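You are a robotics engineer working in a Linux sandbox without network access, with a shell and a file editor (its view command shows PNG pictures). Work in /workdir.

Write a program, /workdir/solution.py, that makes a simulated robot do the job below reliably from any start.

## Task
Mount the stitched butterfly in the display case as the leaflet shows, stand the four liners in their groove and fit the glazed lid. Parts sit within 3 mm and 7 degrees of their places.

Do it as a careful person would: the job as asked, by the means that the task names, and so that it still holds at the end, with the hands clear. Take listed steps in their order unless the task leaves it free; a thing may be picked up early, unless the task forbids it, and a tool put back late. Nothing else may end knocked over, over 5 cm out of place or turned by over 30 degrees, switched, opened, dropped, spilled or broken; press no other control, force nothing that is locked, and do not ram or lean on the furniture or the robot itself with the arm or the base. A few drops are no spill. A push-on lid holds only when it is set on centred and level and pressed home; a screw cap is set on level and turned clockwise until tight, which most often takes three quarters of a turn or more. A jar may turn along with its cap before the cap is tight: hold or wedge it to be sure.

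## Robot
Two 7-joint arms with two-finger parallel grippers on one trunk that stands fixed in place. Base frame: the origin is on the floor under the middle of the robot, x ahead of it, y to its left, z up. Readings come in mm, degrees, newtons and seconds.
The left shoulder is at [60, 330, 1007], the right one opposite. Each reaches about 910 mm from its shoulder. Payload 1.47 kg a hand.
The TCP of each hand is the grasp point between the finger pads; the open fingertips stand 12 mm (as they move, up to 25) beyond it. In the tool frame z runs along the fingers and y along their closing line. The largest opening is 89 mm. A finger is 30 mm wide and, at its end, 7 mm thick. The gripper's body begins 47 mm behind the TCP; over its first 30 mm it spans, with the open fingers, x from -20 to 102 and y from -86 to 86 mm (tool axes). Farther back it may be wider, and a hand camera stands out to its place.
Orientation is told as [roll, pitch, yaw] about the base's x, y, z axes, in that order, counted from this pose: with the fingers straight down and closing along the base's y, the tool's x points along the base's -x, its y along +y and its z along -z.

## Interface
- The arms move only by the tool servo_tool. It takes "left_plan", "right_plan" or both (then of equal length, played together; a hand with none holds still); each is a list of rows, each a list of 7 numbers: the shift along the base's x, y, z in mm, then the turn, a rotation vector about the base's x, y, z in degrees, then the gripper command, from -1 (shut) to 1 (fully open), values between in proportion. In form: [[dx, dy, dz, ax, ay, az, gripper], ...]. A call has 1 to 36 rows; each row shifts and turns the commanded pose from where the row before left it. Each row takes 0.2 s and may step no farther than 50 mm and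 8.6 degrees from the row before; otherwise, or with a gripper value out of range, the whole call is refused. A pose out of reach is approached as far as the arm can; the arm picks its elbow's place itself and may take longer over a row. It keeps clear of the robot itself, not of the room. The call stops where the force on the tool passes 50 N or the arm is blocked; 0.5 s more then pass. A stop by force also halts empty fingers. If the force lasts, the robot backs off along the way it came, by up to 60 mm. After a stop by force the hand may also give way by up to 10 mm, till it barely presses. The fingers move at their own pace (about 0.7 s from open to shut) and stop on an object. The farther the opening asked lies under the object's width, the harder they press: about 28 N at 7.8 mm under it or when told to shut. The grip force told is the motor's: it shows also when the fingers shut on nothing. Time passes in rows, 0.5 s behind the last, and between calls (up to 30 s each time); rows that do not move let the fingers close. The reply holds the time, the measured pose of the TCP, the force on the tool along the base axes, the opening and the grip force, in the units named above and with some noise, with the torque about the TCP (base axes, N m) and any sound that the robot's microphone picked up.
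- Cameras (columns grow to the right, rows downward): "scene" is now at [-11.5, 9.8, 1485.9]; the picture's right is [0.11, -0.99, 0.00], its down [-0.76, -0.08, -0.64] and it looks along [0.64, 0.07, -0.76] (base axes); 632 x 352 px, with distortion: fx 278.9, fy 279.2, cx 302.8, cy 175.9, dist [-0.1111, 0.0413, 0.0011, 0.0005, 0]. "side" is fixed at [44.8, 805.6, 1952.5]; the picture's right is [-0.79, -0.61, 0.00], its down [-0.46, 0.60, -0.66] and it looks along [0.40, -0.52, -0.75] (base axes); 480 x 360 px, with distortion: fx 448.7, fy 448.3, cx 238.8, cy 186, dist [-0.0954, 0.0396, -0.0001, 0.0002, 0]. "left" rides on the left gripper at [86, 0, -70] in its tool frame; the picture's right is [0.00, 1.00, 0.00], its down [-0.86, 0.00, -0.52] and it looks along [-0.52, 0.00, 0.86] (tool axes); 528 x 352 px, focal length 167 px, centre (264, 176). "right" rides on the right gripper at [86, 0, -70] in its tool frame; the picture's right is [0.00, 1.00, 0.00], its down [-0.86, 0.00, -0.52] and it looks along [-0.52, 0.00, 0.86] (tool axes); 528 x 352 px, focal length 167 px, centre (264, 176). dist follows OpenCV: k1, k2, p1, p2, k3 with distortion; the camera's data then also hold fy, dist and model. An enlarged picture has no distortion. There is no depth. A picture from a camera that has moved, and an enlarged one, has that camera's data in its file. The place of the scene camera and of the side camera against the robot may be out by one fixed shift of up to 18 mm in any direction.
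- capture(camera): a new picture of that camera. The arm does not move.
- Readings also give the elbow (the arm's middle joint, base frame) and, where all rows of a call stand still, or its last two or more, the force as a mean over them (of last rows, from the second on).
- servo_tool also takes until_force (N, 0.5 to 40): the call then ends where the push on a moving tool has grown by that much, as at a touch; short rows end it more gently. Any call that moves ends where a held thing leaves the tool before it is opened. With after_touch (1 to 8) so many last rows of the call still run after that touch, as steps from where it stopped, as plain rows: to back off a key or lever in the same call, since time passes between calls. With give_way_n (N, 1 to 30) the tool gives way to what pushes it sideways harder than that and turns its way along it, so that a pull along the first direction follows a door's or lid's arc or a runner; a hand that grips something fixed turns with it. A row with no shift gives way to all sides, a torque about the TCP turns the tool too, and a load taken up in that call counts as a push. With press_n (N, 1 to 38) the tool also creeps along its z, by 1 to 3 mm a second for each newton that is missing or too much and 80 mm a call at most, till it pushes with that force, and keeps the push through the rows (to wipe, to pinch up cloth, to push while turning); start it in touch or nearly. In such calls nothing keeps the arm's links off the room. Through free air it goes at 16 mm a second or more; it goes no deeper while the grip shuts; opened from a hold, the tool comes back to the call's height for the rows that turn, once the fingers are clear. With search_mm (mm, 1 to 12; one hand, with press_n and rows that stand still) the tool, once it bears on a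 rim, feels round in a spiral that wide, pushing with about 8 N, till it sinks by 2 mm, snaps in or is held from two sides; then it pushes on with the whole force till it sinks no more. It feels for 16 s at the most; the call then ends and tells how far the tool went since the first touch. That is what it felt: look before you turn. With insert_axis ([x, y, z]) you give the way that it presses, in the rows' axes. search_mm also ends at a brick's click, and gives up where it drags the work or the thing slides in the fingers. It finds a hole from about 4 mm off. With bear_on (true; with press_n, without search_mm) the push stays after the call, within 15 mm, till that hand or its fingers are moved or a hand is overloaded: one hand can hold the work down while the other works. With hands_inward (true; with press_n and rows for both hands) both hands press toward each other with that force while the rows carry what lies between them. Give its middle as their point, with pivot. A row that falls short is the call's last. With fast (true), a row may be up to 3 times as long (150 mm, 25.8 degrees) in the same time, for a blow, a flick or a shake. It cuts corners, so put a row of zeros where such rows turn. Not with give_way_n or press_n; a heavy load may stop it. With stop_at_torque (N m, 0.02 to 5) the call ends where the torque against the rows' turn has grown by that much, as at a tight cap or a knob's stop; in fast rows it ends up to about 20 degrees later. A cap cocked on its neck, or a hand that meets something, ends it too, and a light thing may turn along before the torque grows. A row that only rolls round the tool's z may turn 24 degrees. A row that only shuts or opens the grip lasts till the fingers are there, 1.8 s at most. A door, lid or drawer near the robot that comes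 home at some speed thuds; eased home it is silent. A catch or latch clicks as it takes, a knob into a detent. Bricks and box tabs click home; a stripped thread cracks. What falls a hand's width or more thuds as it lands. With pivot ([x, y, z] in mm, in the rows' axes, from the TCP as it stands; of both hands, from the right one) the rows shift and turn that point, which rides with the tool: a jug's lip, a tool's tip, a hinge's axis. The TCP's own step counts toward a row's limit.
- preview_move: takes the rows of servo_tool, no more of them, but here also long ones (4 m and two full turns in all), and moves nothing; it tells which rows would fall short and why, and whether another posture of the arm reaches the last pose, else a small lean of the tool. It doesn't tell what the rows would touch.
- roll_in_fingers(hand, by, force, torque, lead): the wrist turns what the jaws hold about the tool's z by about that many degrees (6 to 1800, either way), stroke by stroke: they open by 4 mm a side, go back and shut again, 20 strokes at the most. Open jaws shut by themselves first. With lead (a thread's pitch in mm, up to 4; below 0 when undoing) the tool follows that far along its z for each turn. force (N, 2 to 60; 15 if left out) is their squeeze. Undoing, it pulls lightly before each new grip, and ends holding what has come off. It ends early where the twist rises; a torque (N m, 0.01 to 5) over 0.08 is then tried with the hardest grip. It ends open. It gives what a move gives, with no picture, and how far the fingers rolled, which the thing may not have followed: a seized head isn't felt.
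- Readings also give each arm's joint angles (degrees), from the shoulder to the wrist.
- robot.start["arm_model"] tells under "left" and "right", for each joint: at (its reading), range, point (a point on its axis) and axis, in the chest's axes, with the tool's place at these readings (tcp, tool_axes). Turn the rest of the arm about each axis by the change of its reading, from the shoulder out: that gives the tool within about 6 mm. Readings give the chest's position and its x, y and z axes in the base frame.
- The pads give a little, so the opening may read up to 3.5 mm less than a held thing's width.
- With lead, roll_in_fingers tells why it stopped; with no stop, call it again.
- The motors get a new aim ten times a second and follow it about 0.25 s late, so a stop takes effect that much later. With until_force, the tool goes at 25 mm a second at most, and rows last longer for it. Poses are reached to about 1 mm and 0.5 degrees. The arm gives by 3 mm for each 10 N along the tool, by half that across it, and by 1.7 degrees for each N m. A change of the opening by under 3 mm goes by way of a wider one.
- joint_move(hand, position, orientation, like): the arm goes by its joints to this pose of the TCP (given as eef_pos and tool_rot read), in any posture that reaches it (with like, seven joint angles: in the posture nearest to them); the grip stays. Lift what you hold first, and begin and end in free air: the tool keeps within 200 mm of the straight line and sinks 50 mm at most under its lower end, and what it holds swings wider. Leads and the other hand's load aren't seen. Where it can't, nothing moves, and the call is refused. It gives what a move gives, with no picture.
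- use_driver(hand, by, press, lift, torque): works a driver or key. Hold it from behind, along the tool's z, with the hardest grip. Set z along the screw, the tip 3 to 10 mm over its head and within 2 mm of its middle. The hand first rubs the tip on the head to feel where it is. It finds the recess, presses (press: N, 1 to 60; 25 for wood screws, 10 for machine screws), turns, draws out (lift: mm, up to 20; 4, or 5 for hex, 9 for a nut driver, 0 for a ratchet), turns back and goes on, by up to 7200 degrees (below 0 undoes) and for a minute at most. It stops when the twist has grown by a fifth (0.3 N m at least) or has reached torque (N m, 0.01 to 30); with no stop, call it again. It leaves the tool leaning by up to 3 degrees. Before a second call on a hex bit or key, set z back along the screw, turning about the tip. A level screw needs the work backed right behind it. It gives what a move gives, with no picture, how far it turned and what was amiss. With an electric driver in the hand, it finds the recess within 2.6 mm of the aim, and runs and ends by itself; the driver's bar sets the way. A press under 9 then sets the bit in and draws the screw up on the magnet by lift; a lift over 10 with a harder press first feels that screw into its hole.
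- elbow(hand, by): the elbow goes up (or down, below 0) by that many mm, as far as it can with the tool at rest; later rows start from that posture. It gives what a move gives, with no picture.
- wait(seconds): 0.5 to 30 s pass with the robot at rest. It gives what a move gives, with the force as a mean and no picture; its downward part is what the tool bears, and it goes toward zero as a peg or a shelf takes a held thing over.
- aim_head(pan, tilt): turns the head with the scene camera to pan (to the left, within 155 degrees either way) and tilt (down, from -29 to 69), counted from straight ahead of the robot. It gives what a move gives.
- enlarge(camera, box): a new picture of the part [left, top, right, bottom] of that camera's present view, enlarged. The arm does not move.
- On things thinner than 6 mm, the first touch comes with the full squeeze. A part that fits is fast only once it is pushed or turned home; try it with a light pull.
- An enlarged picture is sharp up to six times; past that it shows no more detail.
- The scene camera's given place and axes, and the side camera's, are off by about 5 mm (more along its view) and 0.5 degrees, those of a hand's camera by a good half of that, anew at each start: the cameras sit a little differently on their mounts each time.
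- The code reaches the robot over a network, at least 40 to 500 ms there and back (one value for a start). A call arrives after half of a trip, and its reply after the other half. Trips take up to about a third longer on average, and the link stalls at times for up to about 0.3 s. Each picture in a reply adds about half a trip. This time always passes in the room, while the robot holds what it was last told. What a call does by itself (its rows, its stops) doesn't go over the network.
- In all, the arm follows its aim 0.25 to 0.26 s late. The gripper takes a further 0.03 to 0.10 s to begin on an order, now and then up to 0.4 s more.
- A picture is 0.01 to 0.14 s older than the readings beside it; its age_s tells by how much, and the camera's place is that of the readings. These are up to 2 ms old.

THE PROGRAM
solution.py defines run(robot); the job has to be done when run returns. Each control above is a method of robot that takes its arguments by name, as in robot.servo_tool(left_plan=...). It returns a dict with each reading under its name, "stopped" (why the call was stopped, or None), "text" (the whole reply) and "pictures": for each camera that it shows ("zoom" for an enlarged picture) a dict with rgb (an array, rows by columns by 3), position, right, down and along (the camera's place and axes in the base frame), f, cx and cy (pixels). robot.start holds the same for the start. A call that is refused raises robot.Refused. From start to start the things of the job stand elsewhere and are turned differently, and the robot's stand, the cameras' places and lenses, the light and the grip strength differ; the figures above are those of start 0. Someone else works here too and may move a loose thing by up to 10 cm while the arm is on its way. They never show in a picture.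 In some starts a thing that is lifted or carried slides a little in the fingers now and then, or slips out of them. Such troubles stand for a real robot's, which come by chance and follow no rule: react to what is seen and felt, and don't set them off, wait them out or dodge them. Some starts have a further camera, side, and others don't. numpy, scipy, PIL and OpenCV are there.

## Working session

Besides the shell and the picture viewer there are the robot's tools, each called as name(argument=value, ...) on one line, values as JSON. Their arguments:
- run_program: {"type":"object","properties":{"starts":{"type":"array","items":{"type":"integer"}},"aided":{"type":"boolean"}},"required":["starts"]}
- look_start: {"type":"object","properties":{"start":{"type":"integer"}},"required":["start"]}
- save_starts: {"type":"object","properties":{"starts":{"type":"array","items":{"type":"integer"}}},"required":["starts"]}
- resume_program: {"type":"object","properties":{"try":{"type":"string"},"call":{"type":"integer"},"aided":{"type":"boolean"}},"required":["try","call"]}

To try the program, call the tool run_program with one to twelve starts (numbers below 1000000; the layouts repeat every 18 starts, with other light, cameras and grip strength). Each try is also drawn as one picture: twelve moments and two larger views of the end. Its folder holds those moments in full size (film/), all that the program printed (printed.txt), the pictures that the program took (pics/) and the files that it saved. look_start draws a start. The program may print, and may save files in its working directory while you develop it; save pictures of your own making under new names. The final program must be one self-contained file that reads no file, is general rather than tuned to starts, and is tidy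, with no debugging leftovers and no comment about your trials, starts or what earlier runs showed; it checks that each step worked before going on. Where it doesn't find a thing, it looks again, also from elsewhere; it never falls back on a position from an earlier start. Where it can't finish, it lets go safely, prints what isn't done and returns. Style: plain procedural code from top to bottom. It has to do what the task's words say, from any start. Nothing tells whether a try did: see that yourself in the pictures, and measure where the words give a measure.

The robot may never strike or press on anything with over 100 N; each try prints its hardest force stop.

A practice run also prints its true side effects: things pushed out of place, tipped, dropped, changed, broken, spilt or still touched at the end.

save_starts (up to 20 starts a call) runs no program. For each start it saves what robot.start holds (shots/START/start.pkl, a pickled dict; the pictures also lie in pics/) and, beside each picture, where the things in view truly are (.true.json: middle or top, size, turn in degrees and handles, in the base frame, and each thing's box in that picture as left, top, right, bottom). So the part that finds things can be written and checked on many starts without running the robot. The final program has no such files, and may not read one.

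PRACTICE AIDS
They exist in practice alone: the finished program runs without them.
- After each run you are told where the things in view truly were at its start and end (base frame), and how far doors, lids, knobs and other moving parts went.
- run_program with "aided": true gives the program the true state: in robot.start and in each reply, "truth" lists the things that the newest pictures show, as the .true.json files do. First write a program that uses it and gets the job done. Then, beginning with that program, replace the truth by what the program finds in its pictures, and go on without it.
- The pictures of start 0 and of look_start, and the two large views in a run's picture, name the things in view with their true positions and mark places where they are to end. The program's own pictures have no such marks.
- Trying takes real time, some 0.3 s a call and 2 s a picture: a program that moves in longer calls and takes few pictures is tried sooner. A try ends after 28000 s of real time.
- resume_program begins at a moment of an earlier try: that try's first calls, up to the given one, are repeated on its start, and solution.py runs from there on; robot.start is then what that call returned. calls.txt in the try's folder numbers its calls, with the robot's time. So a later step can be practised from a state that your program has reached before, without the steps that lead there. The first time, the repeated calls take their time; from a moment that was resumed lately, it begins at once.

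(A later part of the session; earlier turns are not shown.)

View /workdir/pics/c.png

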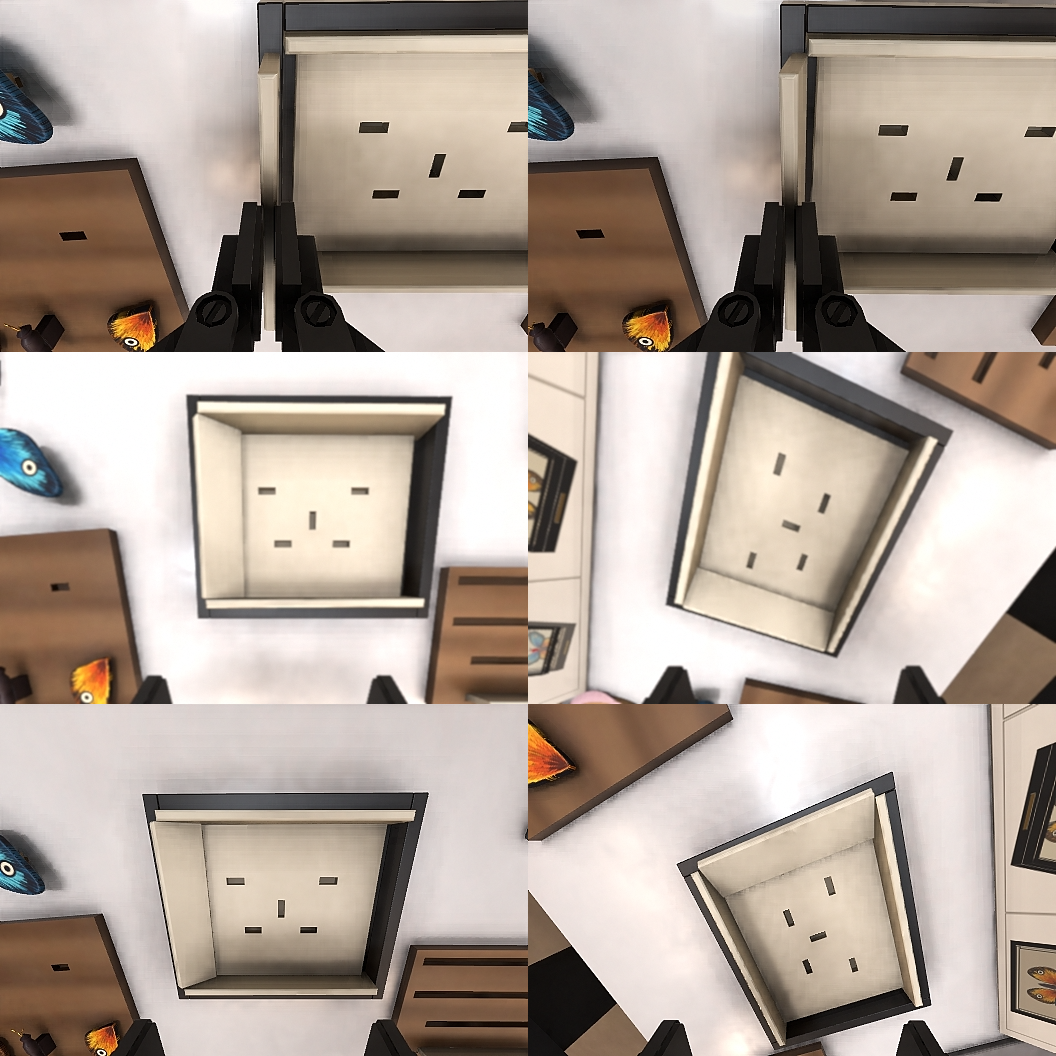

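```bash
cd /workdir/src; wc -l *; cat 0_head.py 1_shapes.py 4_robot.py
```

```text
   92 0_head.py
  112 1_shapes.py
  171 2_vision.py
  169 3_wings.py
  160 4_robot.py
  284 5_find.py
  260 6_hold.py
  362 7_job.py
 1610 total
"""Mounts the butterfly in the display case, stands the liners in their groove and fits the lid.

Poses are 4x4 matrices in the base frame (mm, degrees). A thing's frame lies in the middle of its underside,
with x along its long side and z up. A hand's frame lies at the TCP, with x along the closing line,
y toward its camera and z back along the fingers.
"""
from contextlib import suppress
from itertools import combinations, product

import cv2
import numpy as np
from numpy.linalg import inv, norm
from scipy.ndimage import map_coordinates
from scipy.optimize import least_squares, nnls
from scipy.spatial import ConvexHull
from scipy.spatial.transform import Rotation

STATE = {}


# ---------------------------------------------------------------- geometry

def shift(x=0, y=0, z=0):
    pose = np.eye(4)
    pose[:3, 3] = x, y, z
    return pose


def turn(x=0, y=0, z=0):
    pose = np.eye(4)
    pose[:3, :3] = Rotation.from_rotvec([x, y, z], degrees=True).as_matrix()
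    return pose


def carry(pose, points):
    return np.asarray(points, float) @ pose[:3, :3].T + pose[:3, 3]


def nudged(pose, change):
    return pose @ shift(*change[:3]) @ turn(*change[3:])


def rotvec(matrix):
    return Rotation.from_matrix(matrix[:3, :3]).as_rotvec(degrees=True)


def offset(first, second):
    """The shift and turn that lead from the first pose to the second, in the first one's axes."""
    between = inv(first) @ second
    return np.r_[between[:3, 3], rotvec(between)]


def wrapped(angle, period=360):
    return (angle + period / 2) % period - period / 2


def heading(pose):
    """The part of a pose's turn that goes about the vertical."""
    return np.degrees(np.arctan2(pose[1, 0] - pose[0, 1], pose[0, 0] + pose[1, 1]))


def lean(pose):
    return np.degrees(np.arccos(np.clip(pose[2, 2], -1, 1)))


def upright(pose, z=None):
    return shift(pose[0, 3], pose[1, 3], pose[2, 3] if z is None else z) @ turn(z=heading(pose))


def gap(first, second):
    """The distance between two convex solids."""
    spans = (first[:, None] - second).reshape(-1, 3)
    return nnls(np.vstack([spans.T, np.full(len(spans), 1e4)]), np.array([0, 0, 0, 1e4]), maxiter=1000)[1]


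def crowding(firsts, seconds, margin):
    """By how much, in sum, solids of two lists come nearer to each other than the margin."""
    bounds = [np.array([[solid.min(0), solid.max(0)] for solid in group]) for group in (firsts, seconds)]
    apart = np.maximum(bounds[0][:, None, 0] - bounds[1][:, 1], bounds[1][:, 0] - bounds[0][:, None, 1]).max(2)
    return sum(max(0, margin - gap(firsts[one], seconds[two])) for one, two in np.argwhere(apart < margin))


def solve(misfit, spread, noise):
    """The change that makes the misfits smallest, outliers aside; spread tells how far each unknown may be off."""
    spread = np.asarray(spread, float)
    free = np.eye(len(spread))[spread > 0] * spread

    def costs(unknown):
        error = misfit(unknown @ free) / noise
        return np.r_[np.sign(error) * np.sqrt(np.log1p(error ** 2)), unknown]
    return least_squares(costs, np.zeros(len(free)), method="lm", xtol=1e-4, ftol=1e-4).x @ free


# ---------------------------------------------------------------- the things; a shape is a list of convex solids

def box(xs, ys, zs):
    return np.array([[x, y, z] for x in xs for y in ys for z in zs], float)


def slab(length, width, low, high, x=0, y=0):
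    return box((x - length / 2, x + length / 2), (y - width / 2, y + width / 2), {low, high})


def walls(length, width, thick, low, high):
    return ([slab(length, thick, low, high, y=side * (width - thick) / 2) for side in (-1, 1)]
            + [slab(thick, width, low, high, x=side * (length - thick) / 2) for side in (-1, 1)])


def ring(radius, count=16):
    angles = np.arange(count) * 2 * np.pi / count
    return radius * np.stack([np.cos(angles), np.sin(angles), 0 * angles], 1)


def spindle(*stations):
    return np.vstack([ring(radius)[:, [0, 2, 1]] * [1, 1, 1.2] + [0, y, 28] for y, radius in stations])


def wing(side, colour, top, outline, eye, root, slot, grip, width, heel):
    """A wing from the measures of the left one; side is 1 for that and -1 for its mirror image."""
    mirror = np.array([side, 1, 1])
    outline = np.c_[np.reshape(outline, (-1, 2)), np.zeros(len(outline) // 2)] * mirror
    return {"kind": "wing", "hand": "left", "pattern": (colour, 48, 28, 0, 26), "top": top, "outline": outline,
            "shape": [np.vstack([outline + [0, 0, top], outline + [0, 0, top - 7]]), slab(20, 12, 8, top - 7), slab(14, 5, 0, 8)],
            "eye": [*eye, 0] * mirror, "root": [*root, 0] * mirror, "seat": shift(side * slot[0], slot[1], FLOOR),
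            "foot": slab(14, 5, 0, 0), "rim": PAD, "heel": (shift(z=heel[0]) @ turn(z=90) @ turn(x=180), heel[1]), "width": width,
            "grip": shift(side * grip[0], grip[1], top - grip[2]) @ turn(z=side * grip[3])}


def liner(length, row, seat, rim):
    return {"kind": "liner", "hand": "right", "top": 37, "length": length, "stand": shift(0, row, GROOVE), "seat": seat, "rim": rim,
            "foot": slab(length, 6, 0, 0),
            "shape": [np.vstack([slab(length, 6, 1, 36), slab(length - 2, 4, 0, 37)])],
            "strip": np.vstack([slab(length, 6, 36, 36), slab(length - 2, 4, 37, 37)]),
            "heel": (shift(z=12) @ turn(z=90) @ turn(x=180), 6), "grip": shift(z=28) @ turn(z=90), "width": 6}


GROOVE, FLOOR, PAD, WALL, LINED = 4.5, 6, 14, 32, 42
HIND = {"colour": "orange", "top": 19, "eye": (-5.25, -7.8), "root": (17.2, 25), "slot": (-24.8, -18.8),
        "grip": (-0.9, 5.2, 7.5, -8.5), "width": 35, "heel": (6.5, 5),
        "outline": (18.5, 26, 19, 23, 13.8, -9.8, 10, -19.7, 5, -26.8, -0.8, -29.4, -6.5, -26.8, -12, -20.8,
                    -16, -12.5, -18.6, 2.2, -17.5, 11, -13.8, 17.4, 15.5, 26.5)}
FORE = {"colour": "blue", "top": 26, "eye": (-9.3, 4.8), "root": (29.9, -14.7), "slot": (-38.15, 22.65),
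        "grip": (0.2, -2.7, 5.5, 48), "width": 37.5, "heel": (15, 12),
        "outline": (30.9, -13.1, 23.5, 1.2, 14.7, 10, 3.7, 18.2, -7.3, 22.6, -18.3, 24.5, -24.8, 23, -28.2, 16.8,
                    -12.3, -15.1, -6.2, -20.6, 0.4, -22.5, 9.2, -22.7, 19.1, -20.6, 27.9, -16.4)}
THINGS = {
    "left hind wing": wing(1, **HIND),
    "right hind wing": wing(-1, **HIND),
    "left fore wing": wing(1, **FORE),
    "right fore wing": wing(-1, **FORE),
    "body": {"kind": "body", "hand": "left", "top": 34, "seat": shift(z=FLOOR), "rim": PAD, "grip": shift(z=23.5), "width": 10,
             "pattern": ("plum", 48, 8, 0, 30), "foot": slab(5, 14, 0, 0), "heel": (shift(z=16) @ turn(x=180), 8),
             "shape": [spindle((-30.1, 0.85), (-19.6, 4), (-4.3, 4.6), (0.6, 3.65)),
                       spindle((0.6, 3.65), (5.2, 4.95), (13, 4.8), (17.6, 2.8)),
                       spindle((17.6, 2.8), (21.2, 4.1), (25.2, 0.85)),
                       slab(7.9, 19.8, 7.9, 26), np.vstack([slab(5, 13.6, 1, 7.9), slab(3, 11.6, 0, 0)])]},
    "far liner": liner(169, 54, shift(0, 66.75, GROOVE), WALL),
    "near liner": liner(169, 18, shift(0, -66.75, GROOVE), WALL),
    "left liner": liner(126, -18, shift(-81.75, 0, GROOVE) @ turn(z=90), LINED),
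    "right liner": liner(126, -54, shift(81.75, 0, GROOVE) @ turn(z=90), LINED),
    "lid": {"kind": "lid", "hand": "right", "top": 28, "seat": shift(z=WALL), "rim": LINED, "foot": slab(172, 142, 0, 0),
            "shape": walls(190, 160, 9, 0.5, 28), "grip": shift(0, -75.5, 17) @ turn(z=90), "width": 9,
            "pattern": ("dark", 190, 160, 10, 16)},
    "case": {"kind": "case", "pattern": ("dark", 190, 160, 10, 16),
             "shape": [np.vstack(parts) for parts in zip(walls(190.3, 160.3, 10, PAD, WALL), walls(190.3, 160.3, 16.6, PAD, PAD),
                                                         walls(190.3, 160.3, 0.1, 0, 0))]
             + [slab(14.6, 5.6, PAD, PAD, side * x, y) for x, y in (HIND["slot"], FORE["slot"]) for side in (-1, 1)]
             + [slab(5.6, 14.6, PAD, PAD)]},
    "block": {"kind": "block", "shape": [slab(190, 132, 0, 14)], "pattern": ("brown", 190, 132, 0, 14)},
    "board": {"kind": "board", "shape": [slab(200, 180, 0, 14)], "pattern": ("brown", 200, 180, 0, 14)},
}
WINGS, LINERS = [[name for name in THINGS if name.endswith(kind)] for kind in ("wing", "liner")]
BUTTERFLY = [*WINGS, "body"]
PARTS = [*BUTTERFLY, *LINERS, "lid"]


def solids(name, pose):
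    return [carry(pose, solid) for solid in THINGS[name]["shape"]]


def corners(name, pose):
    return np.vstack(solids(name, pose))


def middle(name, pose):
    points = corners(name, np.eye(4))
    return carry(pose, (points.min(0) + points.max(0)) / 2)


def finger_length(width):
    """How far the fingertips stand beyond the TCP at this opening."""
    return np.interp(width, [0, 22, 44, 62, 89], [24.6, 25, 23.8, 20.8, 12])


def gripper(pose, width):
    tip, pad = -finger_length(width), width / 2
    half = [box((pad, pad + 6.5), (-16, 16), (tip, tip + 40)), box((pad, pad + 13), (-9, 9), (tip + 7, tip + 45)),
            np.vstack([box((pad, pad + 16), (-10, 10), [tip + 40]), box((pad + 5, pad / 1.5 + 58), (-10, 10), [tip + 70])])]
    return [carry(pose, solid * [side, 1, 1]) for solid in half for side in (-1, 1)]


def housing(pose):
    """Solids around a hand's camera and its body."""
    return [carry(pose, slab(40, 40, 55, 90, y=90)), carry(pose, np.vstack([ring(40, 8) + [0, 0, 50], ring(55, 8) + [0, 0, 250]]))]

# ---------------------------------------------------------------- moving and looking

SIDE = {"left": 1, "right": -1}
OTHER = {"left": "right", "right": "left"}


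class Unfinished(Exception):
    """The job can't be taken further."""


def order(control, **arguments):
    reply = getattr(STATE["robot"], control)(**arguments)
    STATE["read"].update(reply)
    return reply


def hand_pose(hand):
    pose = shift(*STATE["read"][hand + "_eef_pos"])
    pose[:3, :3] = Rotation.from_euler("xyz", STATE["read"][hand + "_tool_rot"], degrees=True).as_matrix()
    return pose @ turn(z=90)


def opening(hand):
    return STATE["read"][hand + "_width"]


def twist(hand, pose):
    """How far the wrist is turned from where its camera stands ahead of it."""
    return wrapped(heading(pose) + 90 + 35 * SIDE[hand]) - 35 * SIDE[hand]


def shoulder(hand):
    return np.array([60, 330 * SIDE[hand], 1007])


def spare_reach(hand, pose):
    flange = carry(pose, [0, 0, 247]) - shoulder(hand)
    along = flange @ pose[:3, 2]
    return 649 - np.hypot(norm(flange - along * pose[:3, 2]) - 76, along)


def strain(hand, pose):
    """A measure of how awkward a pose is for the arm."""
    turned, spare = abs(twist(hand, pose) + 35 * SIDE[hand]), spare_reach(hand, pose)
    return max(0, 25 - spare) + 10 * max(0, -spare) + max(0, turned - 135) + 0.02 * turned


def rows_between(hand, start, goal, step):
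    first, last = [np.r_[pose[:3, 3], rotvec(turn(z=-heading(pose)) @ pose), twist(hand, pose) - 90] for pose in (start, goal)]
    if abs(last[6] - first[6]) > 345:
        last[6] = first[6] + wrapped(last[6] - first[6])
    change = last - first
    count = int(np.ceil(max(norm(change[:3]) / step, (norm(change[3:6]) + abs(change[6])) / min(8, step / 2.5), 1)))
    way = [turn(z=between[6]) @ turn(*between[3:6]) for between in np.linspace(first, last, count + 1)]
    return [[*change[:3] / count, *rotvec(after @ inv(before))] for before, after in zip(way, way[1:])]


def move(hand, goals, width=None, step=45, rest=1, **options):
    """Leads the hand through these poses, with its fingers told to this width. Tells whether nothing stopped it."""
    if width is not None:
        STATE["width"][hand] = width
    way = [hand_pose(hand), *goals]
    rows = [row for start, goal in zip(way, goals) for row in rows_between(hand, start, goal, step)] + [[0] * 6] * rest
    rows = [[*map(float, row), float(np.clip(STATE["width"][hand] / 44.5 - 1, -1, 1))] for row in rows]
    return not any(order("servo_tool", **{hand + "_plan": rows[first:first + 36]}, **options)["stopped"]
                   for first in range(0, len(rows), 36))


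def set_fingers(hand, width):
    move(hand, [], width, rest=3)


def rise(hand, by, step=15, **options):
    return move(hand, [shift(z=by) @ hand_pose(hand)], step=step, rest=0, **options)


def travel(hand, goal, width=None, clear=100, step=45):
    """Goes up, across and down, with the TCP at least so high over the table on the way across."""
    start, low = hand_pose(hand), STATE["table"] + clear
    way = [shift(z=low - pose[2, 3]) @ pose for pose in (start, goal) if pose[2, 3] < low - 2]
    move(hand, way * int(norm(goal[:2, 3] - start[:2, 3]) > 8 or norm(offset(start, goal)[3:]) > 8) + [goal], width, step)
    joints = STATE["read"][hand + "_joint angles"]
    if abs(joints[2]) > 30 and joints[1] > 20 and lean(goal) < 30:
        order("elbow", hand=hand, by=150)
    return norm(offset(hand_pose(hand), goal)) < 8


def settle(hand, goal, points, within):
    """Corrects the hand's pose until these points, given in its frame, are over their places."""
    for _ in range(6):
        error = carry(goal, points) - carry(hand_pose(hand), points)
        if norm(error * [1, 1, 0.4], axis=1).max() < within:
            break
        move(hand, [goal], step=8, rest=2)


def contorted(hand):
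    joints = STATE["read"][hand + "_joint angles"]
    return abs(joints[2]) > 90 or abs(joints[4]) > 90 or joints[5] < -5


def park(hand):
    """Takes the arm to its side, in its natural posture."""
    place = shift(360, 440 * SIDE[hand], STATE["table"] + 280) @ turn(z=-90)
    if hand_pose(hand)[2, 3] < STATE["table"] + 140:
        rise(hand, STATE["table"] + 170 - hand_pose(hand)[2, 3], 30)
    for _ in range(2):
        if norm(offset(hand_pose(hand), place)) > 10 or contorted(hand):
            try:
                order("joint_move", hand=hand, position=place[:3, 3].tolist(), orientation=[0, 0, 180], like=[0, -10, 0, 120, 0, 50, 0])
            except STATE["robot"].Refused:
                travel(hand, place)


def make_ready(hand):
    park(OTHER[hand])
    if contorted(hand):
        park(hand)


def arm(hand):
    """Solids around the hand's body and the forearm."""
    pose, ball = hand_pose(hand), np.vstack([ring(60, 8), ring(60, 8)[:, [2, 0, 1]], ring(60, 8)[:, [1, 2, 0]]])
    wrist = carry(pose, [0, 0, 247])
    return housing(pose) + [np.vstack([wrist + 1.5 * ball, STATE["read"][hand + "_elbow"] + 1.5 * ball])]


def look(camera, points):
    """An enlarged picture of these points."""
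    whole = STATE["whole"][camera]
    given = hand_pose(camera) @ STATE["wrist"][camera] if camera in SIDE else whole["given"]
    size = np.array(whole["gray"].shape[::-1])
    pixels = np.clip(project({**whole, "pose": nudged(given, STATE["mount"][camera])}, points), 0, size)
    extent = size * np.clip((np.ptp(pixels, axis=0) / size).max(), 0.17, 0.95)
    corner = np.clip((pixels.min(0) + pixels.max(0) - extent) / 2, 0, size - extent)
    frame = [int(value) for value in (*corner, *(corner + extent))]
    pic = read_picture(order("enlarge", camera=camera, box=frame)["pictures"]["zoom"], camera)
    if camera in SIDE:
        pic["hand"] = pic["given"] @ inv(STATE["wrist"][camera])
        pic["blockers"] = gripper(pic["hand"], opening(camera))
    else:
        pic["blockers"] = [solid for hand in SIDE for solid in gripper(hand_pose(hand), opening(hand)) + arm(hand)]
    return pic


def look_at(camera, name, pose):
    points = corners(name, pose)
    return look(camera, 1.25 * points - 0.25 * points.mean(0))


def look_down(hand, target, radius, height, ahead=0, tilt=18, swing=0):
    """A picture of a spot from the hand's camera, placed so high over it and so far beyond it."""
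    pose = turn(z=swing - 90) @ turn(x=tilt)
    pose[:3, 3] = target + carry(turn(z=swing - 90), [0, ahead, height]) - (pose @ STATE["wrist"][hand])[:3, 3]
    while spare_reach(hand, pose) < 15:
        pose[:2, 3] += 0.01 * (shoulder(hand) - pose[:3, 3])[:2]
    make_ready(hand)
    travel(hand, pose, 89)
    return look(hand, target + ring(radius))
```

```bash
cd /workdir/src; cat 6_hold.py
```

```text
# ---------------------------------------------------------------- taking hold; a grip is a hand's pose in a thing's frame and a width

def holding(tips, width):
    """The hand's pose whose fingertips lie at this pose when they hold something so wide."""
    return tips @ shift(z=finger_length(width))


def both_ways(tips, width):
    return [(holding(tips, width) @ turn(z=angle), width) for angle in (0, 180)]


def easiest(hands, grips, poses):
    """Of these hands and grips, the pair that suits all of a thing's poses best."""
    return min(product(hands, grips), key=lambda pair: sum(strain(pair[0], pose @ pair[1][0]) for pose in poses))


def close_on(hand, goal, width):
    """Leads the open fingers straight in to a pose and shuts them. Tells whether they hold something so wide."""
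    if move(hand, [goal], step=4, until_force=5) and norm(offset(hand_pose(hand), goal)[:3]) > 1.3:
        move(hand, [goal], step=2, until_force=4)
    if norm(offset(hand_pose(hand), goal)[:3]) < 3.5:
        set_fingers(hand, width - 9)
        if -3.5 < opening(hand) - width < 7.8:
            return True
        set_fingers(hand, width + 10)
    move(hand, [hand_pose(hand) @ shift(z=30)], step=10, rest=0)
    return False


def held_at(hand, pose, grip):
    """Where a thing from this pose lies in a hand's frame, now that the fingers have centred it."""
    return shift(0, *(inv(hand_pose(hand)) @ pose @ grip)[1:3, 3]) @ inv(grip)


def take_hold(name, hand, grip, width, usual=True):
    """Closes the hand on a thing, after a last look at it if it stands as usual. Tells whether it holds it."""
    pose = STATE["at"][name]
    make_ready(hand)
    if not travel(hand, pose @ grip @ shift(z=20 if usual else 55), width + (13 if usual else 9)):
        park(hand)
        return False
    if usual:
        pose = follow(name, pose, [look_at(hand, name, pose)], [10, 5, 0, 5, 0, 4] if name in LINERS else FLAT, 6)
        if pose is None:
            return False
        STATE["at"][name] = pose
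    settle(hand, pose @ grip @ shift(z=16 if usual else 25), [[0, 0, -25]], 1.2)
    return close_on(hand, pose @ grip @ shift(z=-2 if STATE["tried"].get(name) else 0), width)


def grasps(hand):
    move(hand, [], rest=1)
    return opening(hand) > max(STATE["width"][hand], 0) + 2.5


def skin(solid):
    """Points along the edges of a convex solid."""
    edges = {tuple(sorted(pair)) for face in ConvexHull(solid).simplices for pair in combinations(face, 2)}
    return np.vstack([np.linspace(solid[one], solid[two], int(norm(solid[one] - solid[two]) / 1.5) + 2) for one, two in edges])


def pinches(name):
    """The places where fingers from above get a hold on a thing as it lies: a cost, the tips' frame and the width."""
    pose, found = STATE["at"][name], []
    points = np.unique(np.vstack([skin(solid) for solid in THINGS[name]["shape"]]).round(1), axis=0)
    floor = max(carry(pose, points)[:, 2].min(), STATE["table"]) + 1.3
    closings = [turn(y=90)] + [turn(z=angle) for angle in range(0, 180, 15 if name in WINGS else 90)]
    frames = [closing @ turn(x=pitch) for closing in closings for pitch in range(0, 360, 15)]
    frames += [turn(*-rotvec(pose)) @ turn(z=angle) for angle in range(0, 180, 10) if name not in LINERS]
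    for frame in [frame for frame in frames if lean(pose @ frame) < 40]:
        x, y, z = carry(inv(frame), points).T
        centre, height = middle(name, inv(frame)), (pose @ frame)[2]
        for across in np.arange(y.min() - 10, y.max() + 10, 8 if name in LINERS else 3):
            between = np.abs(y - across) < 16
            lowest = (box((x[between].min() - 11, x[between].max() + 11), (across - 16, across + 16), [0]) @ height[:3]).min() + height[3]
            for tip in {max(z[between].max() - depth, (floor - lowest) / height[2]) for depth in (4.7, 7, 11, 16, 23, 33)}:
                within = np.minimum(16 - np.abs(y - across), z - tip)
                if within.max() < 2.5:
                    continue
                low, high = x[within > -1.5].min(), x[within > -1.5].max()
                sides = [np.c_[y, z, within][(within > 2.5) & (np.abs(x - end) < 0.7)] for end in (low, high)]
                if high - low > 70 or min(map(len, sides)) == 0:
                    continue
                skew = norm(sides[0][:, None, :2] - sides[1][:, :2], axis=2).min() / (high - low + 1)
                firm = min(min(side[:, 2].max(), 6) + 0.25 * min(norm(np.ptp(side[:, :2], axis=0)), 12) for side in sides)
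                if skew < 0.45:
                    found.append((9 - firm + 12 * skew + abs(across - centre[1]) / 25, frame @ shift((low + high) / 2, across, tip), high - low))
    return found


def surroundings(name):
    """The solids of all that stands around a thing."""
    at = STATE["at"]
    around = [carry(at["case"], slab(190, 160, 0, PAD))] + known_liners(name)
    return around + [solid for other in at if other != name and other not in LINERS for solid in solids(other, at[other])]


def hand_solids(pose, width):
    return gripper(pose, width + 9) + gripper(pose, width)[:2] + housing(pose)


def relays(name, first):
    """The series of grips by which a thing can go from hand to hand, from this grip to its usual one."""
    thing = THINGS[name]
    for between, last in product([[]] + [[grip] for grip in both_ways(*thing["heel"])], both_ways(thing["grip"], thing["width"])):
        series = [first, *between, last]
        if all(crowding(hand_solids(*one), hand_solids(*two), 2) + crowding(housing(one[0]), housing(two[0]), 25) == 0
               for one, two in zip(series, series[1:])):
            yield series


def meeting(giver, own, other):
    """Where a thing is handed over between these two poses of the hands in its frame: how awkward that is, and its pose."""
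    level, options = np.eye(4), []
    level[:3, :3] = Rotation.align_vectors([0, SIDE[giver], 0], own[:3, 2] - other[:3, 2])[0].as_matrix()
    for spin in range(0, 360, 10):
        pose = shift(STATE["edge"] + 115, 0, STATE["table"] + 180) @ turn(y=spin) @ level @ shift(*-carry(other, [0, 0, -25]))
        options.append((sum(2 * abs(hand[0, 2]) + hand[0, 2] + 8 * max(0, -hand[2, 2]) + (1 - hand[0, 1]) ** 2
                            for hand in (pose @ own, pose @ other)), pose))
    return min(options, key=lambda option: option[0])


def plan_pick(name):
    """The hand that picks up a thing which doesn't stand as usual, and the grips that lead to the one for mounting it.
    They end in None where the thing first has to be laid somewhere else. Gives None twice if it can't be picked up."""
    thing, pose, around = THINGS[name], STATE["at"][name], surroundings(name)
    seat, options, plans = STATE["at"]["case"] @ thing["seat"], [], []
    for cost, tips, width in [(-2, thing["grip"], thing["width"])] + (pinches(name) if "heel" in thing else []):
        for grip in both_ways(tips, width):
            hand = pose @ grip[0]
            spare = np.vstack(hand_solids(hand, width))[:, 2].min() - STATE["table"]
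            if spare > 0.5 and lean(hand) < 42:
                again = sum(norm(offset(grip[0], earlier)) < 12 for earlier in STATE["tried"].get(name, []))
                options.append((cost + (lean(hand) / 20) ** 2 + max(0, 2.5 - spare) + 4 * again, tips is thing["grip"], grip))
    for cost, usual, grip in sorted(options, key=lambda option: option[0]):
        if plans and cost + 4 * (not usual) > min(plan[0] for plan in plans):
            continue
        fingers = hand_solids(pose @ grip[0], grip[1])
        if crowding(fingers, around, 0.5):
            continue
        cost += 1.5 * crowding(fingers, around, 2.5)
        reaching = {hand: max(strain(hand, pose @ grip[0] @ shift(z=back)) for back in (0, 55)) for hand in SIDE}
        plans += [(cost + 30 + reaching[hand] / 3, hand, [grip, None]) for hand in SIDE]
        for series, hand in product([[grip]] if usual else list(relays(name, grip)), SIDE):
            last = hand if len(series) % 2 else OTHER[hand]
            effort = reaching[hand] + strain(last, seat @ series[-1][0]) + 3 * (last != thing["hand"])
            passing = sum(2 + meeting(giver, one[0], two[0])[0] for giver, one, two in zip((hand, OTHER[hand]), series, series[1:]))
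            plans.append((cost + passing + effort / 3, hand, series))
    return min(plans + [(80, None, None)], key=lambda plan: plan[0])[1:]


def sweep_clear(name):
    """Pushes a thing that the fingers can't get hold of toward open space."""
    pose, around, options = STATE["at"][name], surroundings(name), []
    points = np.vstack([skin(solid) for solid in solids(name, pose)])
    for angle, aside in product(range(0, 360, 15), (0, -12, 12)):
        frame = shift(*points.mean(0)[:2]) @ turn(z=heading(pose) + angle) @ shift(y=aside)
        x, y, z = carry(inv(frame), points).T
        ahead = [shift(*frame[:3, 0] * far) for far in (20, 40, 60)]
        cost = abs(aside) + sum(100 * crowding(solids(name, step @ pose), around, 0.3) + crowding(solids(name, step @ pose), around, 12)
                                for step in ahead)
        for tip in np.arange(max(z.min(), STATE["table"]) + 2, z[np.abs(y) < 16].max(initial=0) - 2.5, 2):
            start = holding(frame @ shift(x[(np.abs(y) < 18) & (z > tip - 2)].min() - 16, 0, tip), 0)
            if (carry(ahead[-1], points)[:, 0].min() > STATE["edge"]
                    and not any(crowding(hand_solids(step @ start, 0), around, 1) for step in (np.eye(4), ahead[0], ahead[1]))):
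                options += [(cost + strain(hand, start @ turn(z=back)), hand, start @ turn(z=back), shift(*frame[:3, 0] * 70))
                            for hand in SIDE for back in (0, 180)]
                break
    if not options:
        raise Unfinished("the " + name + " lies where the fingers can't get at it")
    _, hand, start, stroke = min(options, key=lambda option: option[0])
    make_ready(hand)
    if travel(hand, shift(z=50) @ start, 0) and move(hand, [start], step=5, until_force=4):
        move(hand, [stroke @ start], step=4, until_force=5)
    rise(hand, 60)


def hand_over(name, giver, own, grip, width):
    """Passes a thing that one hand holds at the pose own to the other hand. Gives its pose in that hand's frame, or None."""
    taker = OTHER[giver]
    pose = meeting(giver, own, grip)[1]
    if contorted(giver) and lean(hand_pose(giver)) < 45:
        park(giver)
    travel(giver, pose @ own, clear=150, step=25)
    pose = hand_pose(giver) @ inv(own)
    if not grasps(giver) or not travel(taker, pose @ grip @ shift(z=80), width + 9):
        return None
    for _ in range(3):
        move(taker, [pose @ grip @ shift(z=30)], width + 9, step=12)
        pics = [look_at(hand, name, pose) for hand in SIDE]
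        seen = follow(name, pose, without(pics, [solid for pic in pics for solid in pic["blockers"]]), [2, 2, 2, 3, 3, 3], 2.5)
        STATE["at"][name] = pose = pose if seen is None else seen
        settle(taker, pose @ grip @ shift(z=24), [[0, 0, -25]], 1)
        if close_on(taker, pose @ grip, width):
            held = held_at(taker, pose, grip)
            set_fingers(giver, opening(giver) + 10)
            move(giver, [hand_pose(giver) @ shift(z=30), hand_pose(giver) @ shift(z=100)], step=15)
            return held
        if not grasps(giver):
            break
    move(taker, [hand_pose(taker) @ shift(z=70)], step=15)
    return None


def pick_up(name):
    """Lifts a part and gets it into its usual grip. Gives the hand and the part's pose in its frame, or None twice."""
    thing, pose = THINGS[name], STATE["at"][name]
    usual = lean(pose) < 12 and name not in STATE["tried"]
    if usual:
        hand, *series = easiest([thing["hand"]], both_ways(thing["grip"], thing["width"]), [pose, STATE["at"]["case"] @ thing["seat"]])
    else:
        hand, series = plan_pick(name)
    if hand is None:
        sweep_clear(name)
        return None, None
    if not take_hold(name, hand, *series[0], usual):
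        STATE["tried"].setdefault(name, []).append(series[0][0])
        if usual and name in LINERS:
            del STATE["at"][name]
        return None, None
    held = held_at(hand, STATE["at"][name], series[0][0])
    rise(hand, 14, 3)
    if not grasps(hand):
        set_down(name, hand, held)
        return None, None
    if not usual:
        rise(hand, 50)
    for grip in series[1:]:
        passed = hand_over(name, hand, inv(held), *grip) if grip and grasps(hand) else None
        if passed is None:
            STATE["tried"].setdefault(name, []).append(series[0][0])
            park(OTHER[hand])
            set_down(name, hand, held)
            return None, None
        hand, held = OTHER[hand], passed
    if len(series) > 1:
        park(OTHER[hand])
        travel(hand, upright(hand_pose(hand)), step=25)
        make_ready(hand)
    return hand, held


def set_down(name, hand, held):
    """Lays what a hand may still hold back where it came from, and opens the hand."""
    if grasps(hand):
        travel(hand, upright(hand_pose(hand)), step=25)
        home = STATE["home"][name]
        goal = home @ inv(held)
        if lean(goal) > 40 or strain(hand, goal) > 25:
            goal = upright(hand_pose(hand))
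            goal = shift(*middle(name, home) - middle(name, goal @ held)) @ goal
        goal = shift(z=STATE["table"] + 50 - corners(name, goal @ held)[:, 2].min()) @ goal
        travel(hand, goal, clear=goal[2, 3] - STATE["table"], step=20)
        rise(hand, -52, 4, until_force=4)
    STATE["at"][name] = hand_pose(hand) @ held
    STATE["tried"].setdefault(name, [])
    set_fingers(hand, opening(hand) + 8)
    move(hand, [hand_pose(hand) @ shift(z=45)], step=8, rest=0)
```

```bash
cd /workdir/src; cat 7_job.py
```

```text
# ---------------------------------------------------------------- making room

def feel(hand, spot, force, within):
    """Lowers the shut fingers onto a spot, given as a pose. Gives how much higher they met something, or None."""
    goal = holding(spot, 0)
    travel(hand, shift(z=within + 2) @ goal, 0, clear=goal[2, 3] + within + 2 - STATE["table"])
    if move(hand, [shift(z=-within - force / 2) @ goal], step=2, until_force=force):
        return None
    return hand_pose(hand)[2, 3] + 0.3 - goal[2, 3]


def measure_table():
    """Learns the table's height by touching the lid."""
    for _ in range(3):
        lid = find_large("lid", "right", np.array([STATE["edge"] + 150, -350]))
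        spots = [lid @ shift(0, side * 75.5, THINGS["lid"]["top"]) @ turn(z=angle) for side in (-1, 1) for angle in (0, 180)]
        higher = feel("right", min(spots, key=lambda spot: strain("right", spot)), 4, 12)
        rise("right", 40)
        if higher is not None and abs(higher) < 10:
            STATE["table"] = lid[2, 3] + higher
            return
    raise Unfinished("the lid isn't to be felt")


def near(pose, goal, within):
    return norm(pose[:2, 3] - goal[:2, 3]) < within and abs(wrapped(heading(pose) - heading(goal), 180)) < within / 2


def slide(name, hands, grips, way):
    """Drags a thing along the table through these poses, and looks whether it got there."""
    for _ in range(5):
        pose = STATE["at"][name]
        if near(pose, way[-1], 10):
            return
        goals = [goal @ turn(z=180 * round((heading(pose) - heading(goal)) / 180)) for goal in way]
        hand, (grip, width) = easiest(hands, grips, [pose, goals[-1]])
        if take_hold(name, hand, grip, width):
            pose = STATE["at"][name]
            held = inv(hand_pose(hand)) @ pose
            move(hand, [upright(goal, pose[2, 3]) @ inv(held) for goal in goals], step=5, until_force=15)
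            STATE["at"][name] = pose = upright(hand_pose(hand) @ held, pose[2, 3])
            set_fingers(hand, width + 8)
            rise(hand, 45)
            pose = follow(name, pose, [look_at(hand, name, pose)], FLAT, 6)
            if pose is not None:
                STATE["at"][name] = pose
                continue
        find_large(name, hand, STATE["at"][name][:3, 3])
    raise Unfinished("the " + name + " can't be slid")


def wall_grips(height, angles, width=10):
    """Grips on the walls of the case or the lid; the angle 0 stands for the front wall."""
    return [grip for angle in angles for along in (-50, 0, 50) for grip in both_ways(
        turn(z=angle) @ shift(along, width / 2 - (95 if angle % 180 else 80), height) @ turn(z=90), width)]


def work_place(case, block):
    """A place for the case, nearer to the robot, where the hands reach all of it."""
    place = shift(-45, min(0, block[1, 3] - case[1, 3]) - 8) @ case
    while place[0, 3] > STATE["edge"] + 98 and min(
            spare_reach(thing["hand"], holding(place @ thing["seat"] @ thing["grip"], thing["width"]))
            for thing in THINGS.values() if "seat" in thing) < 40:
        place = shift(-5) @ place
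    return place


def fetch_case(hands):
    place = STATE["place"]
    grips = wall_grips(22, [0], 16.5 if "near liner" in STATE["mounted"] else 10)
    slide("case", hands, grips, [shift(STATE["at"]["case"][0, 3] - place[0, 3] - 10) @ place, place])


def make_room():
    """Slides the lid and the liner block to the right and draws the case forward."""
    survey()
    STATE["edge"] = front_edge(STATE["survey"])
    measure_table()
    calibrate("right", "lid")
    case = find_large("case", "right", np.array([STATE["edge"] + 280, 0]))
    block = find_large("block", "right", carry(case, [0, -170, 0]))
    lid = STATE["at"]["lid"]
    STATE["home"], STATE["place"] = {"case": case, "block": block}, work_place(case, block)
    nearer = min(0, corners("case", case)[:, 0].min() - corners("block", block)[:, 0].max() - 14)
    aside = shift(nearer, corners("case", STATE["place"])[:, 1].min() - corners("block", block)[:, 1].max() - 25) @ block
    room = corners("block", aside)[:, 1].min() - corners("lid", lid)[:, 1].max()
    slide("lid", ["right"], wall_grips(19, (0, 90, 180, 270), 9), [shift(min(0, STATE["edge"] + 125 - lid[0, 3]), min(0, room - 30)) @ lid])
    slide("block", ["right"], both_ways(shift(0, -18, 30) @ turn(z=90), 6), [shift(nearer) @ block, aside])
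    fetch_case(["right"])
    calibrate("left", "case")
    calibrate_head()


def find_parts():
    """Finds the board and the parts of the butterfly, and learns the wings' stitching."""
    with suppress(Unfinished):
        find_large("board", "left", carry(STATE["at"]["case"], [-250, 0, 0]))
    for group in (WINGS[:2], WINGS[:2], WINGS[2:], WINGS[2:], ["body"]):
        find_part([name for name in group if name not in STATE["at"]])


# ---------------------------------------------------------------- mounting

def watch(name, hand, pose, spread):
    """Looks at a thing at the case, and at the case, and notes where they are. Tells whether both were seen."""
    case = STATE["at"]["case"]
    head = [look("scene", carry(case, ring(135) + [0, 0, 30]))] if name == "lid" else []
    if spread == "liner":
        pose = follow_liner(name, pose, look_at(hand, name, pose))
    elif spread:
        pose = follow(name, pose, [look_at(hand, name, pose)] + head, spread, 2.5 if name in LINERS else 10)
    if pose is None:
        return False
    STATE["at"][name] = pose
    case = follow("case", case, without([look_at(hand, "case", case)] + head, solids(name, pose)), FLAT, 6)
    if case is None:
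        return False
    STATE["at"]["case"] = case
    return True


def hover(name, hand, held, spot):
    """Brings the held thing over a spot in the case. Gives its pose in the hand's frame, or None if it or the case is lost."""
    for height in (max(8, 40 - spot[2, 3]), 8, 8, 8, 8):
        travel(hand, shift(z=height) @ STATE["at"]["case"] @ spot @ inv(held), clear=50 - held[2, 3], step=20)
        spread = [6] * 6 if THINGS[name]["kind"] in ("wing", "lid") else None
        if not grasps(hand) or not watch(name, hand, hand_pose(hand) @ held, spread):
            return None
        held = inv(hand_pose(hand)) @ STATE["at"][name]
        if np.abs(offset(shift(z=8) @ STATE["at"]["case"] @ spot, STATE["at"][name])).max() < 3.5:
            return held
    return None


def gauge(name, hand, held, spot):
    """Stands the held thing on a level spot in the case, which shows how it sits in the fingers."""
    held = hover(name, hand, held, spot)
    if held is None:
        return None
    settle(hand, shift(z=8) @ STATE["at"]["case"] @ spot @ inv(held), [held[:3, 3]], 1)
    if rise(hand, -20, 2, until_force=8) or not grasps(hand):
        return None
    pose = upright(hand_pose(hand) @ held, STATE["table"] + spot[2, 3])
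    if not watch(name, hand, pose, "liner" if name in LINERS else None):
        return None
    held = inv(hand_pose(hand)) @ STATE["at"][name]
    rise(hand, THINGS[name]["rim"] - spot[2, 3] + 3)
    return held


def insert_liner(name, hand, held, attempt):
    """Dips one end of a liner into the case and up against the wall there, then the other end, and lowers it along its own wall."""
    seat, half, rim = THINGS[name]["seat"], THINGS[name]["length"] / 2, THINGS[name]["rim"]
    slant, outward = np.degrees(3.5 / half), np.sign(np.r_[seat[:2, 3], 0])
    way = [STATE["at"]["case"] @ shift(*out * outward) @ upright(seat, height) @ shift(half + along) @ turn(y=dip) @ shift(-half) @ inv(held)
           for along, out, height, dip in ((-2.5, -1.5, rim + 2, slant), (-2.5, -1.5, rim - 4, slant), (1.6, -1.5, rim - 4, slant),
                                           (1.6, -1.5, rim - 4, 0), (1.2, -1.5, PAD + 4, 0), (1.2, 0.7, PAD + 3, 0))]
    settle(hand, way[0], carry(held, THINGS[name]["foot"]), 0.9)
    return move(hand, way[1:], step=2, until_force=5 + attempt) and sink(name, hand, held, 0)


def insert_part(name, hand, held, attempt):
    """Lowers a part of the butterfly or the lid straight into its seat, and feels for the seat if it stops short."""
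    thing, short = THINGS[name], 3 if name == "body" else 0
    above = STATE["at"]["case"] @ upright(thing["seat"], thing["rim"] + 2) @ inv(held)
    settle(hand, above, carry(held, thing["foot"]), 0.4 if thing["rim"] == PAD else 0.6)
    if not sink(name, hand, held, short):
        move(hand, [], rest=5, press_n=12, search_mm=2 + attempt)
    return over_seat(name, hand, held) < short + 2.5


def over_seat(name, hand, held):
    return hand_pose(hand)[2, 3] - (STATE["at"]["case"] @ THINGS[name]["seat"] @ inv(held))[2, 3]


def sink(name, hand, held, short):
    """Pushes the held thing down until it is so far short of its seat. Tells whether it got there."""
    rise(hand, 1.5 * short - 4 - over_seat(name, hand, held), 1.5, until_force=20)
    return over_seat(name, hand, held) < short + 2.5


def insert(name, hand, held):
    """Brings the held thing into its seat. Tells whether it went in."""
    seat, rim = THINGS[name]["seat"], THINGS[name]["rim"]
    for attempt in range(4):
        if name in LINERS:
            held = gauge(name, hand, held, shift(*8.25 * np.sign(seat[:2, 3])) @ upright(seat, WALL))
        elif name == "body":
            held = gauge(name, hand, held, shift(0, -13, PAD))
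        else:
            held = hover(name, hand, held, upright(seat, rim))
        if held is None:
            return False
        if (insert_liner if name in LINERS else insert_part)(name, hand, held, attempt):
            return True
        rise(hand, rim - seat[2, 3] + 8 - over_seat(name, hand, held))
    return False


def press_home(name, hand, within=9):
    """Presses on a thing's top with shut fingers. Tells whether the top is at the right height."""
    thing, heights = THINGS[name], []
    for x, y in ((0, 75.5), (-90.5, 0), (90.5, 0), (0, -75.5)) if name == "lid" else ((0, 0),):
        spot = upright(hand_pose(hand))
        spot[:3, 3] = carry(STATE["at"]["case"] @ thing["seat"], [x, y, thing["top"]])
        heights.append(feel(hand, spot, 15, within))
    rise(hand, 35)
    return all(higher is not None and abs(higher) < 2 for higher in heights)


def in_place(name, slack=1):
    seat = STATE["at"]["case"] @ THINGS[name]["seat"]
    errors = [offset(seat @ turn(z=angle), STATE["at"][name]) for angle in ((0,) if name in BUTTERFLY else (0, 180))]
    return any(norm(error[:3]) < 2.5 * slack and norm(error[3:]) < 5 * slack for error in errors)


def is_seated(name, hand):
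    """Looks whether a thing that was let go sits in its place."""
    spread = {"liner": [0, 2, 0, 0, 0, 2], "body": [3, 3, 0, 0, 3, 3], "lid": FLAT}.get(THINGS[name]["kind"], [3] * 6)
    return all(watch(name, hand, STATE["at"]["case"] @ THINGS[name]["seat"], free) for free in (None, spread)) and in_place(name)


def goes_home(name):
    """Presses on a part that was found at its seat. Tells whether it then sits as it should."""
    pose, hand, exact = STATE["at"][name], THINGS[name]["hand"], in_place(name)
    make_ready(hand)
    seated = press_home(name, hand, 30) and (exact or is_seated(name, hand))
    STATE["at"][name] = pose
    return seated


def mount(name):
    """Puts a part into its place in the case."""
    thing = THINGS[name]
    for attempt in range(10):
        if attempt or name not in STATE["home"] or name in STATE["tried"]:
            find(name)
        if in_place(name, 2.5) and goes_home(name):
            break
        hand, held = pick_up(name)
        if held is None:
            continue
        if insert(name, hand, held):
            STATE["at"][name] = hand_pose(hand) @ held
            STATE["tried"].setdefault(name, [])
            set_fingers(hand, thing["width"] + 5)
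            rise(hand, 35, 7)
            if (name in WINGS and is_seated(name, hand)) or (press_home(name, hand) and is_seated(name, hand)):
                break
        else:
            may_cover_case = name == "lid" and not grasps(hand)
            rise(hand, 20)
            set_down(name, hand, held)
            if not may_cover_case and not near(find_large("case", hand, STATE["place"][:3, 3]), STATE["place"], 25):
                fetch_case(SIDE)
    else:
        raise Unfinished("the " + name + " doesn't go in")
    STATE["mounted"].append(name)


def take_out(name):
    """Lifts a part out of the case and lays it back where it came from."""
    STATE["mounted"].remove(name)
    for _ in range(3):
        find(name)
        if norm(offset(STATE["at"]["case"], STATE["at"][name])[:2]) > 100:
            return
        hand, held = pick_up(name)
        if held is not None:
            set_down(name, hand, held)
            return


def disturbed_parts():
    """The parts of the butterfly that don't look seated in either of two views."""
    names = BUTTERFLY
    for view in ((170, -10, 14), (150, 20, 5, -30)):
        if names:
            look_down("left", carry(find_large("case", "left", STATE["place"][:3, 3]), [0, 0, WALL]), 100, *view)
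            names = [name for name in names if not is_seated(name, "left")]
    return names


def look_over():
    """Presses home any part of the butterfly that later work has disturbed, or else builds up anew from that part on."""
    for attempt in range(4):
        disturbed = disturbed_parts()
        if not disturbed:
            return
        if attempt == 1:
            again = BUTTERFLY[BUTTERFLY.index(disturbed[0]):]
            for name in reversed(again):
                take_out(name)
            for name in again:
                mount(name)
        elif attempt < 3:
            for name in disturbed:
                press_home(name, "left", 30)
    print("May sit askew:", ", ".join(disturbed))


def push(name, tips, goal):
    """Pushes a thing along the table with two spread fingers, whose tips touch it at this pose in its frame."""
    pose, grip = STATE["at"][name], holding(tips, 70)
    travel("right", pose @ grip @ shift(0, -8, 70), 70)
    if move("right", [pose @ grip @ shift(0, -8, 0)], step=5, until_force=8):
        move("right", [pose @ grip, upright(goal, pose[2, 3]) @ grip], step=5, until_force=20)
        STATE["at"][name] = upright(hand_pose("right") @ inv(grip), pose[2, 3])
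    move("right", [hand_pose("right") @ shift(0, -8, 0), hand_pose("right") @ shift(0, -8, 70)], step=15)


def put_back():
    """Pushes the case and the liner block back to where they stood: first to the left, then away from the robot."""
    for name, depth, height in (("case", 80, 19), ("block", 66, 4)):
        home = STATE["home"][name]
        for _ in range(4):
            pose = find_large(name, "right", STATE["at"][name][:3, 3])
            right, ahead = offset(home, pose)[:2]
            if right > 12:
                push(name, shift(95 + 16, 0, height) @ turn(z=90), home @ shift(y=ahead))
            elif ahead < -12:
                push(name, shift(0, -depth - 16, 5), home @ shift(right))
            else:
                break
    park("right")


def begin(robot):
    STATE.update(robot=robot, read=dict(robot.start), table=740.0, calibrated=[], at={}, mounted=[], stitches={}, tried={},
                 mount={camera: np.zeros(6) for camera in ("left", "right", "scene")}, width={hand: 89 for hand in SIDE})
    STATE["whole"] = {hand: read_picture(robot.start["pictures"][hand], hand) for hand in SIDE}
    STATE["wrist"] = {hand: inv(hand_pose(hand)) @ STATE["whole"][hand]["given"] for hand in SIDE}
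    order("aim_head", pan=0, tilt=50)
    STATE["whole"]["scene"] = read_picture(order("capture", camera="scene")["pictures"]["scene"], "scene")


def let_go():
    """Lowers whatever a hand still holds onto what lies below it, and takes both hands away."""
    for hand in SIDE:
        if grasps(hand):
            rise(hand, STATE["table"] + 25 - hand_pose(hand)[2, 3], 5, until_force=4)
            set_fingers(hand, opening(hand) + 10)
        park(hand)


def run(robot):
    begin(robot)
    try:
        make_room()
        find_parts()
        for group in (BUTTERFLY, LINERS):
            for name in group:
                mount(name)
            look_over()
        mount("lid")
        put_back()
    except (Unfinished, robot.Refused) as reason:
        let_go()
        print("Stopped, because", reason)
        print("Not mounted:", ", ".join(name for name in PARTS if name not in STATE["mounted"]) or "nothing")
```

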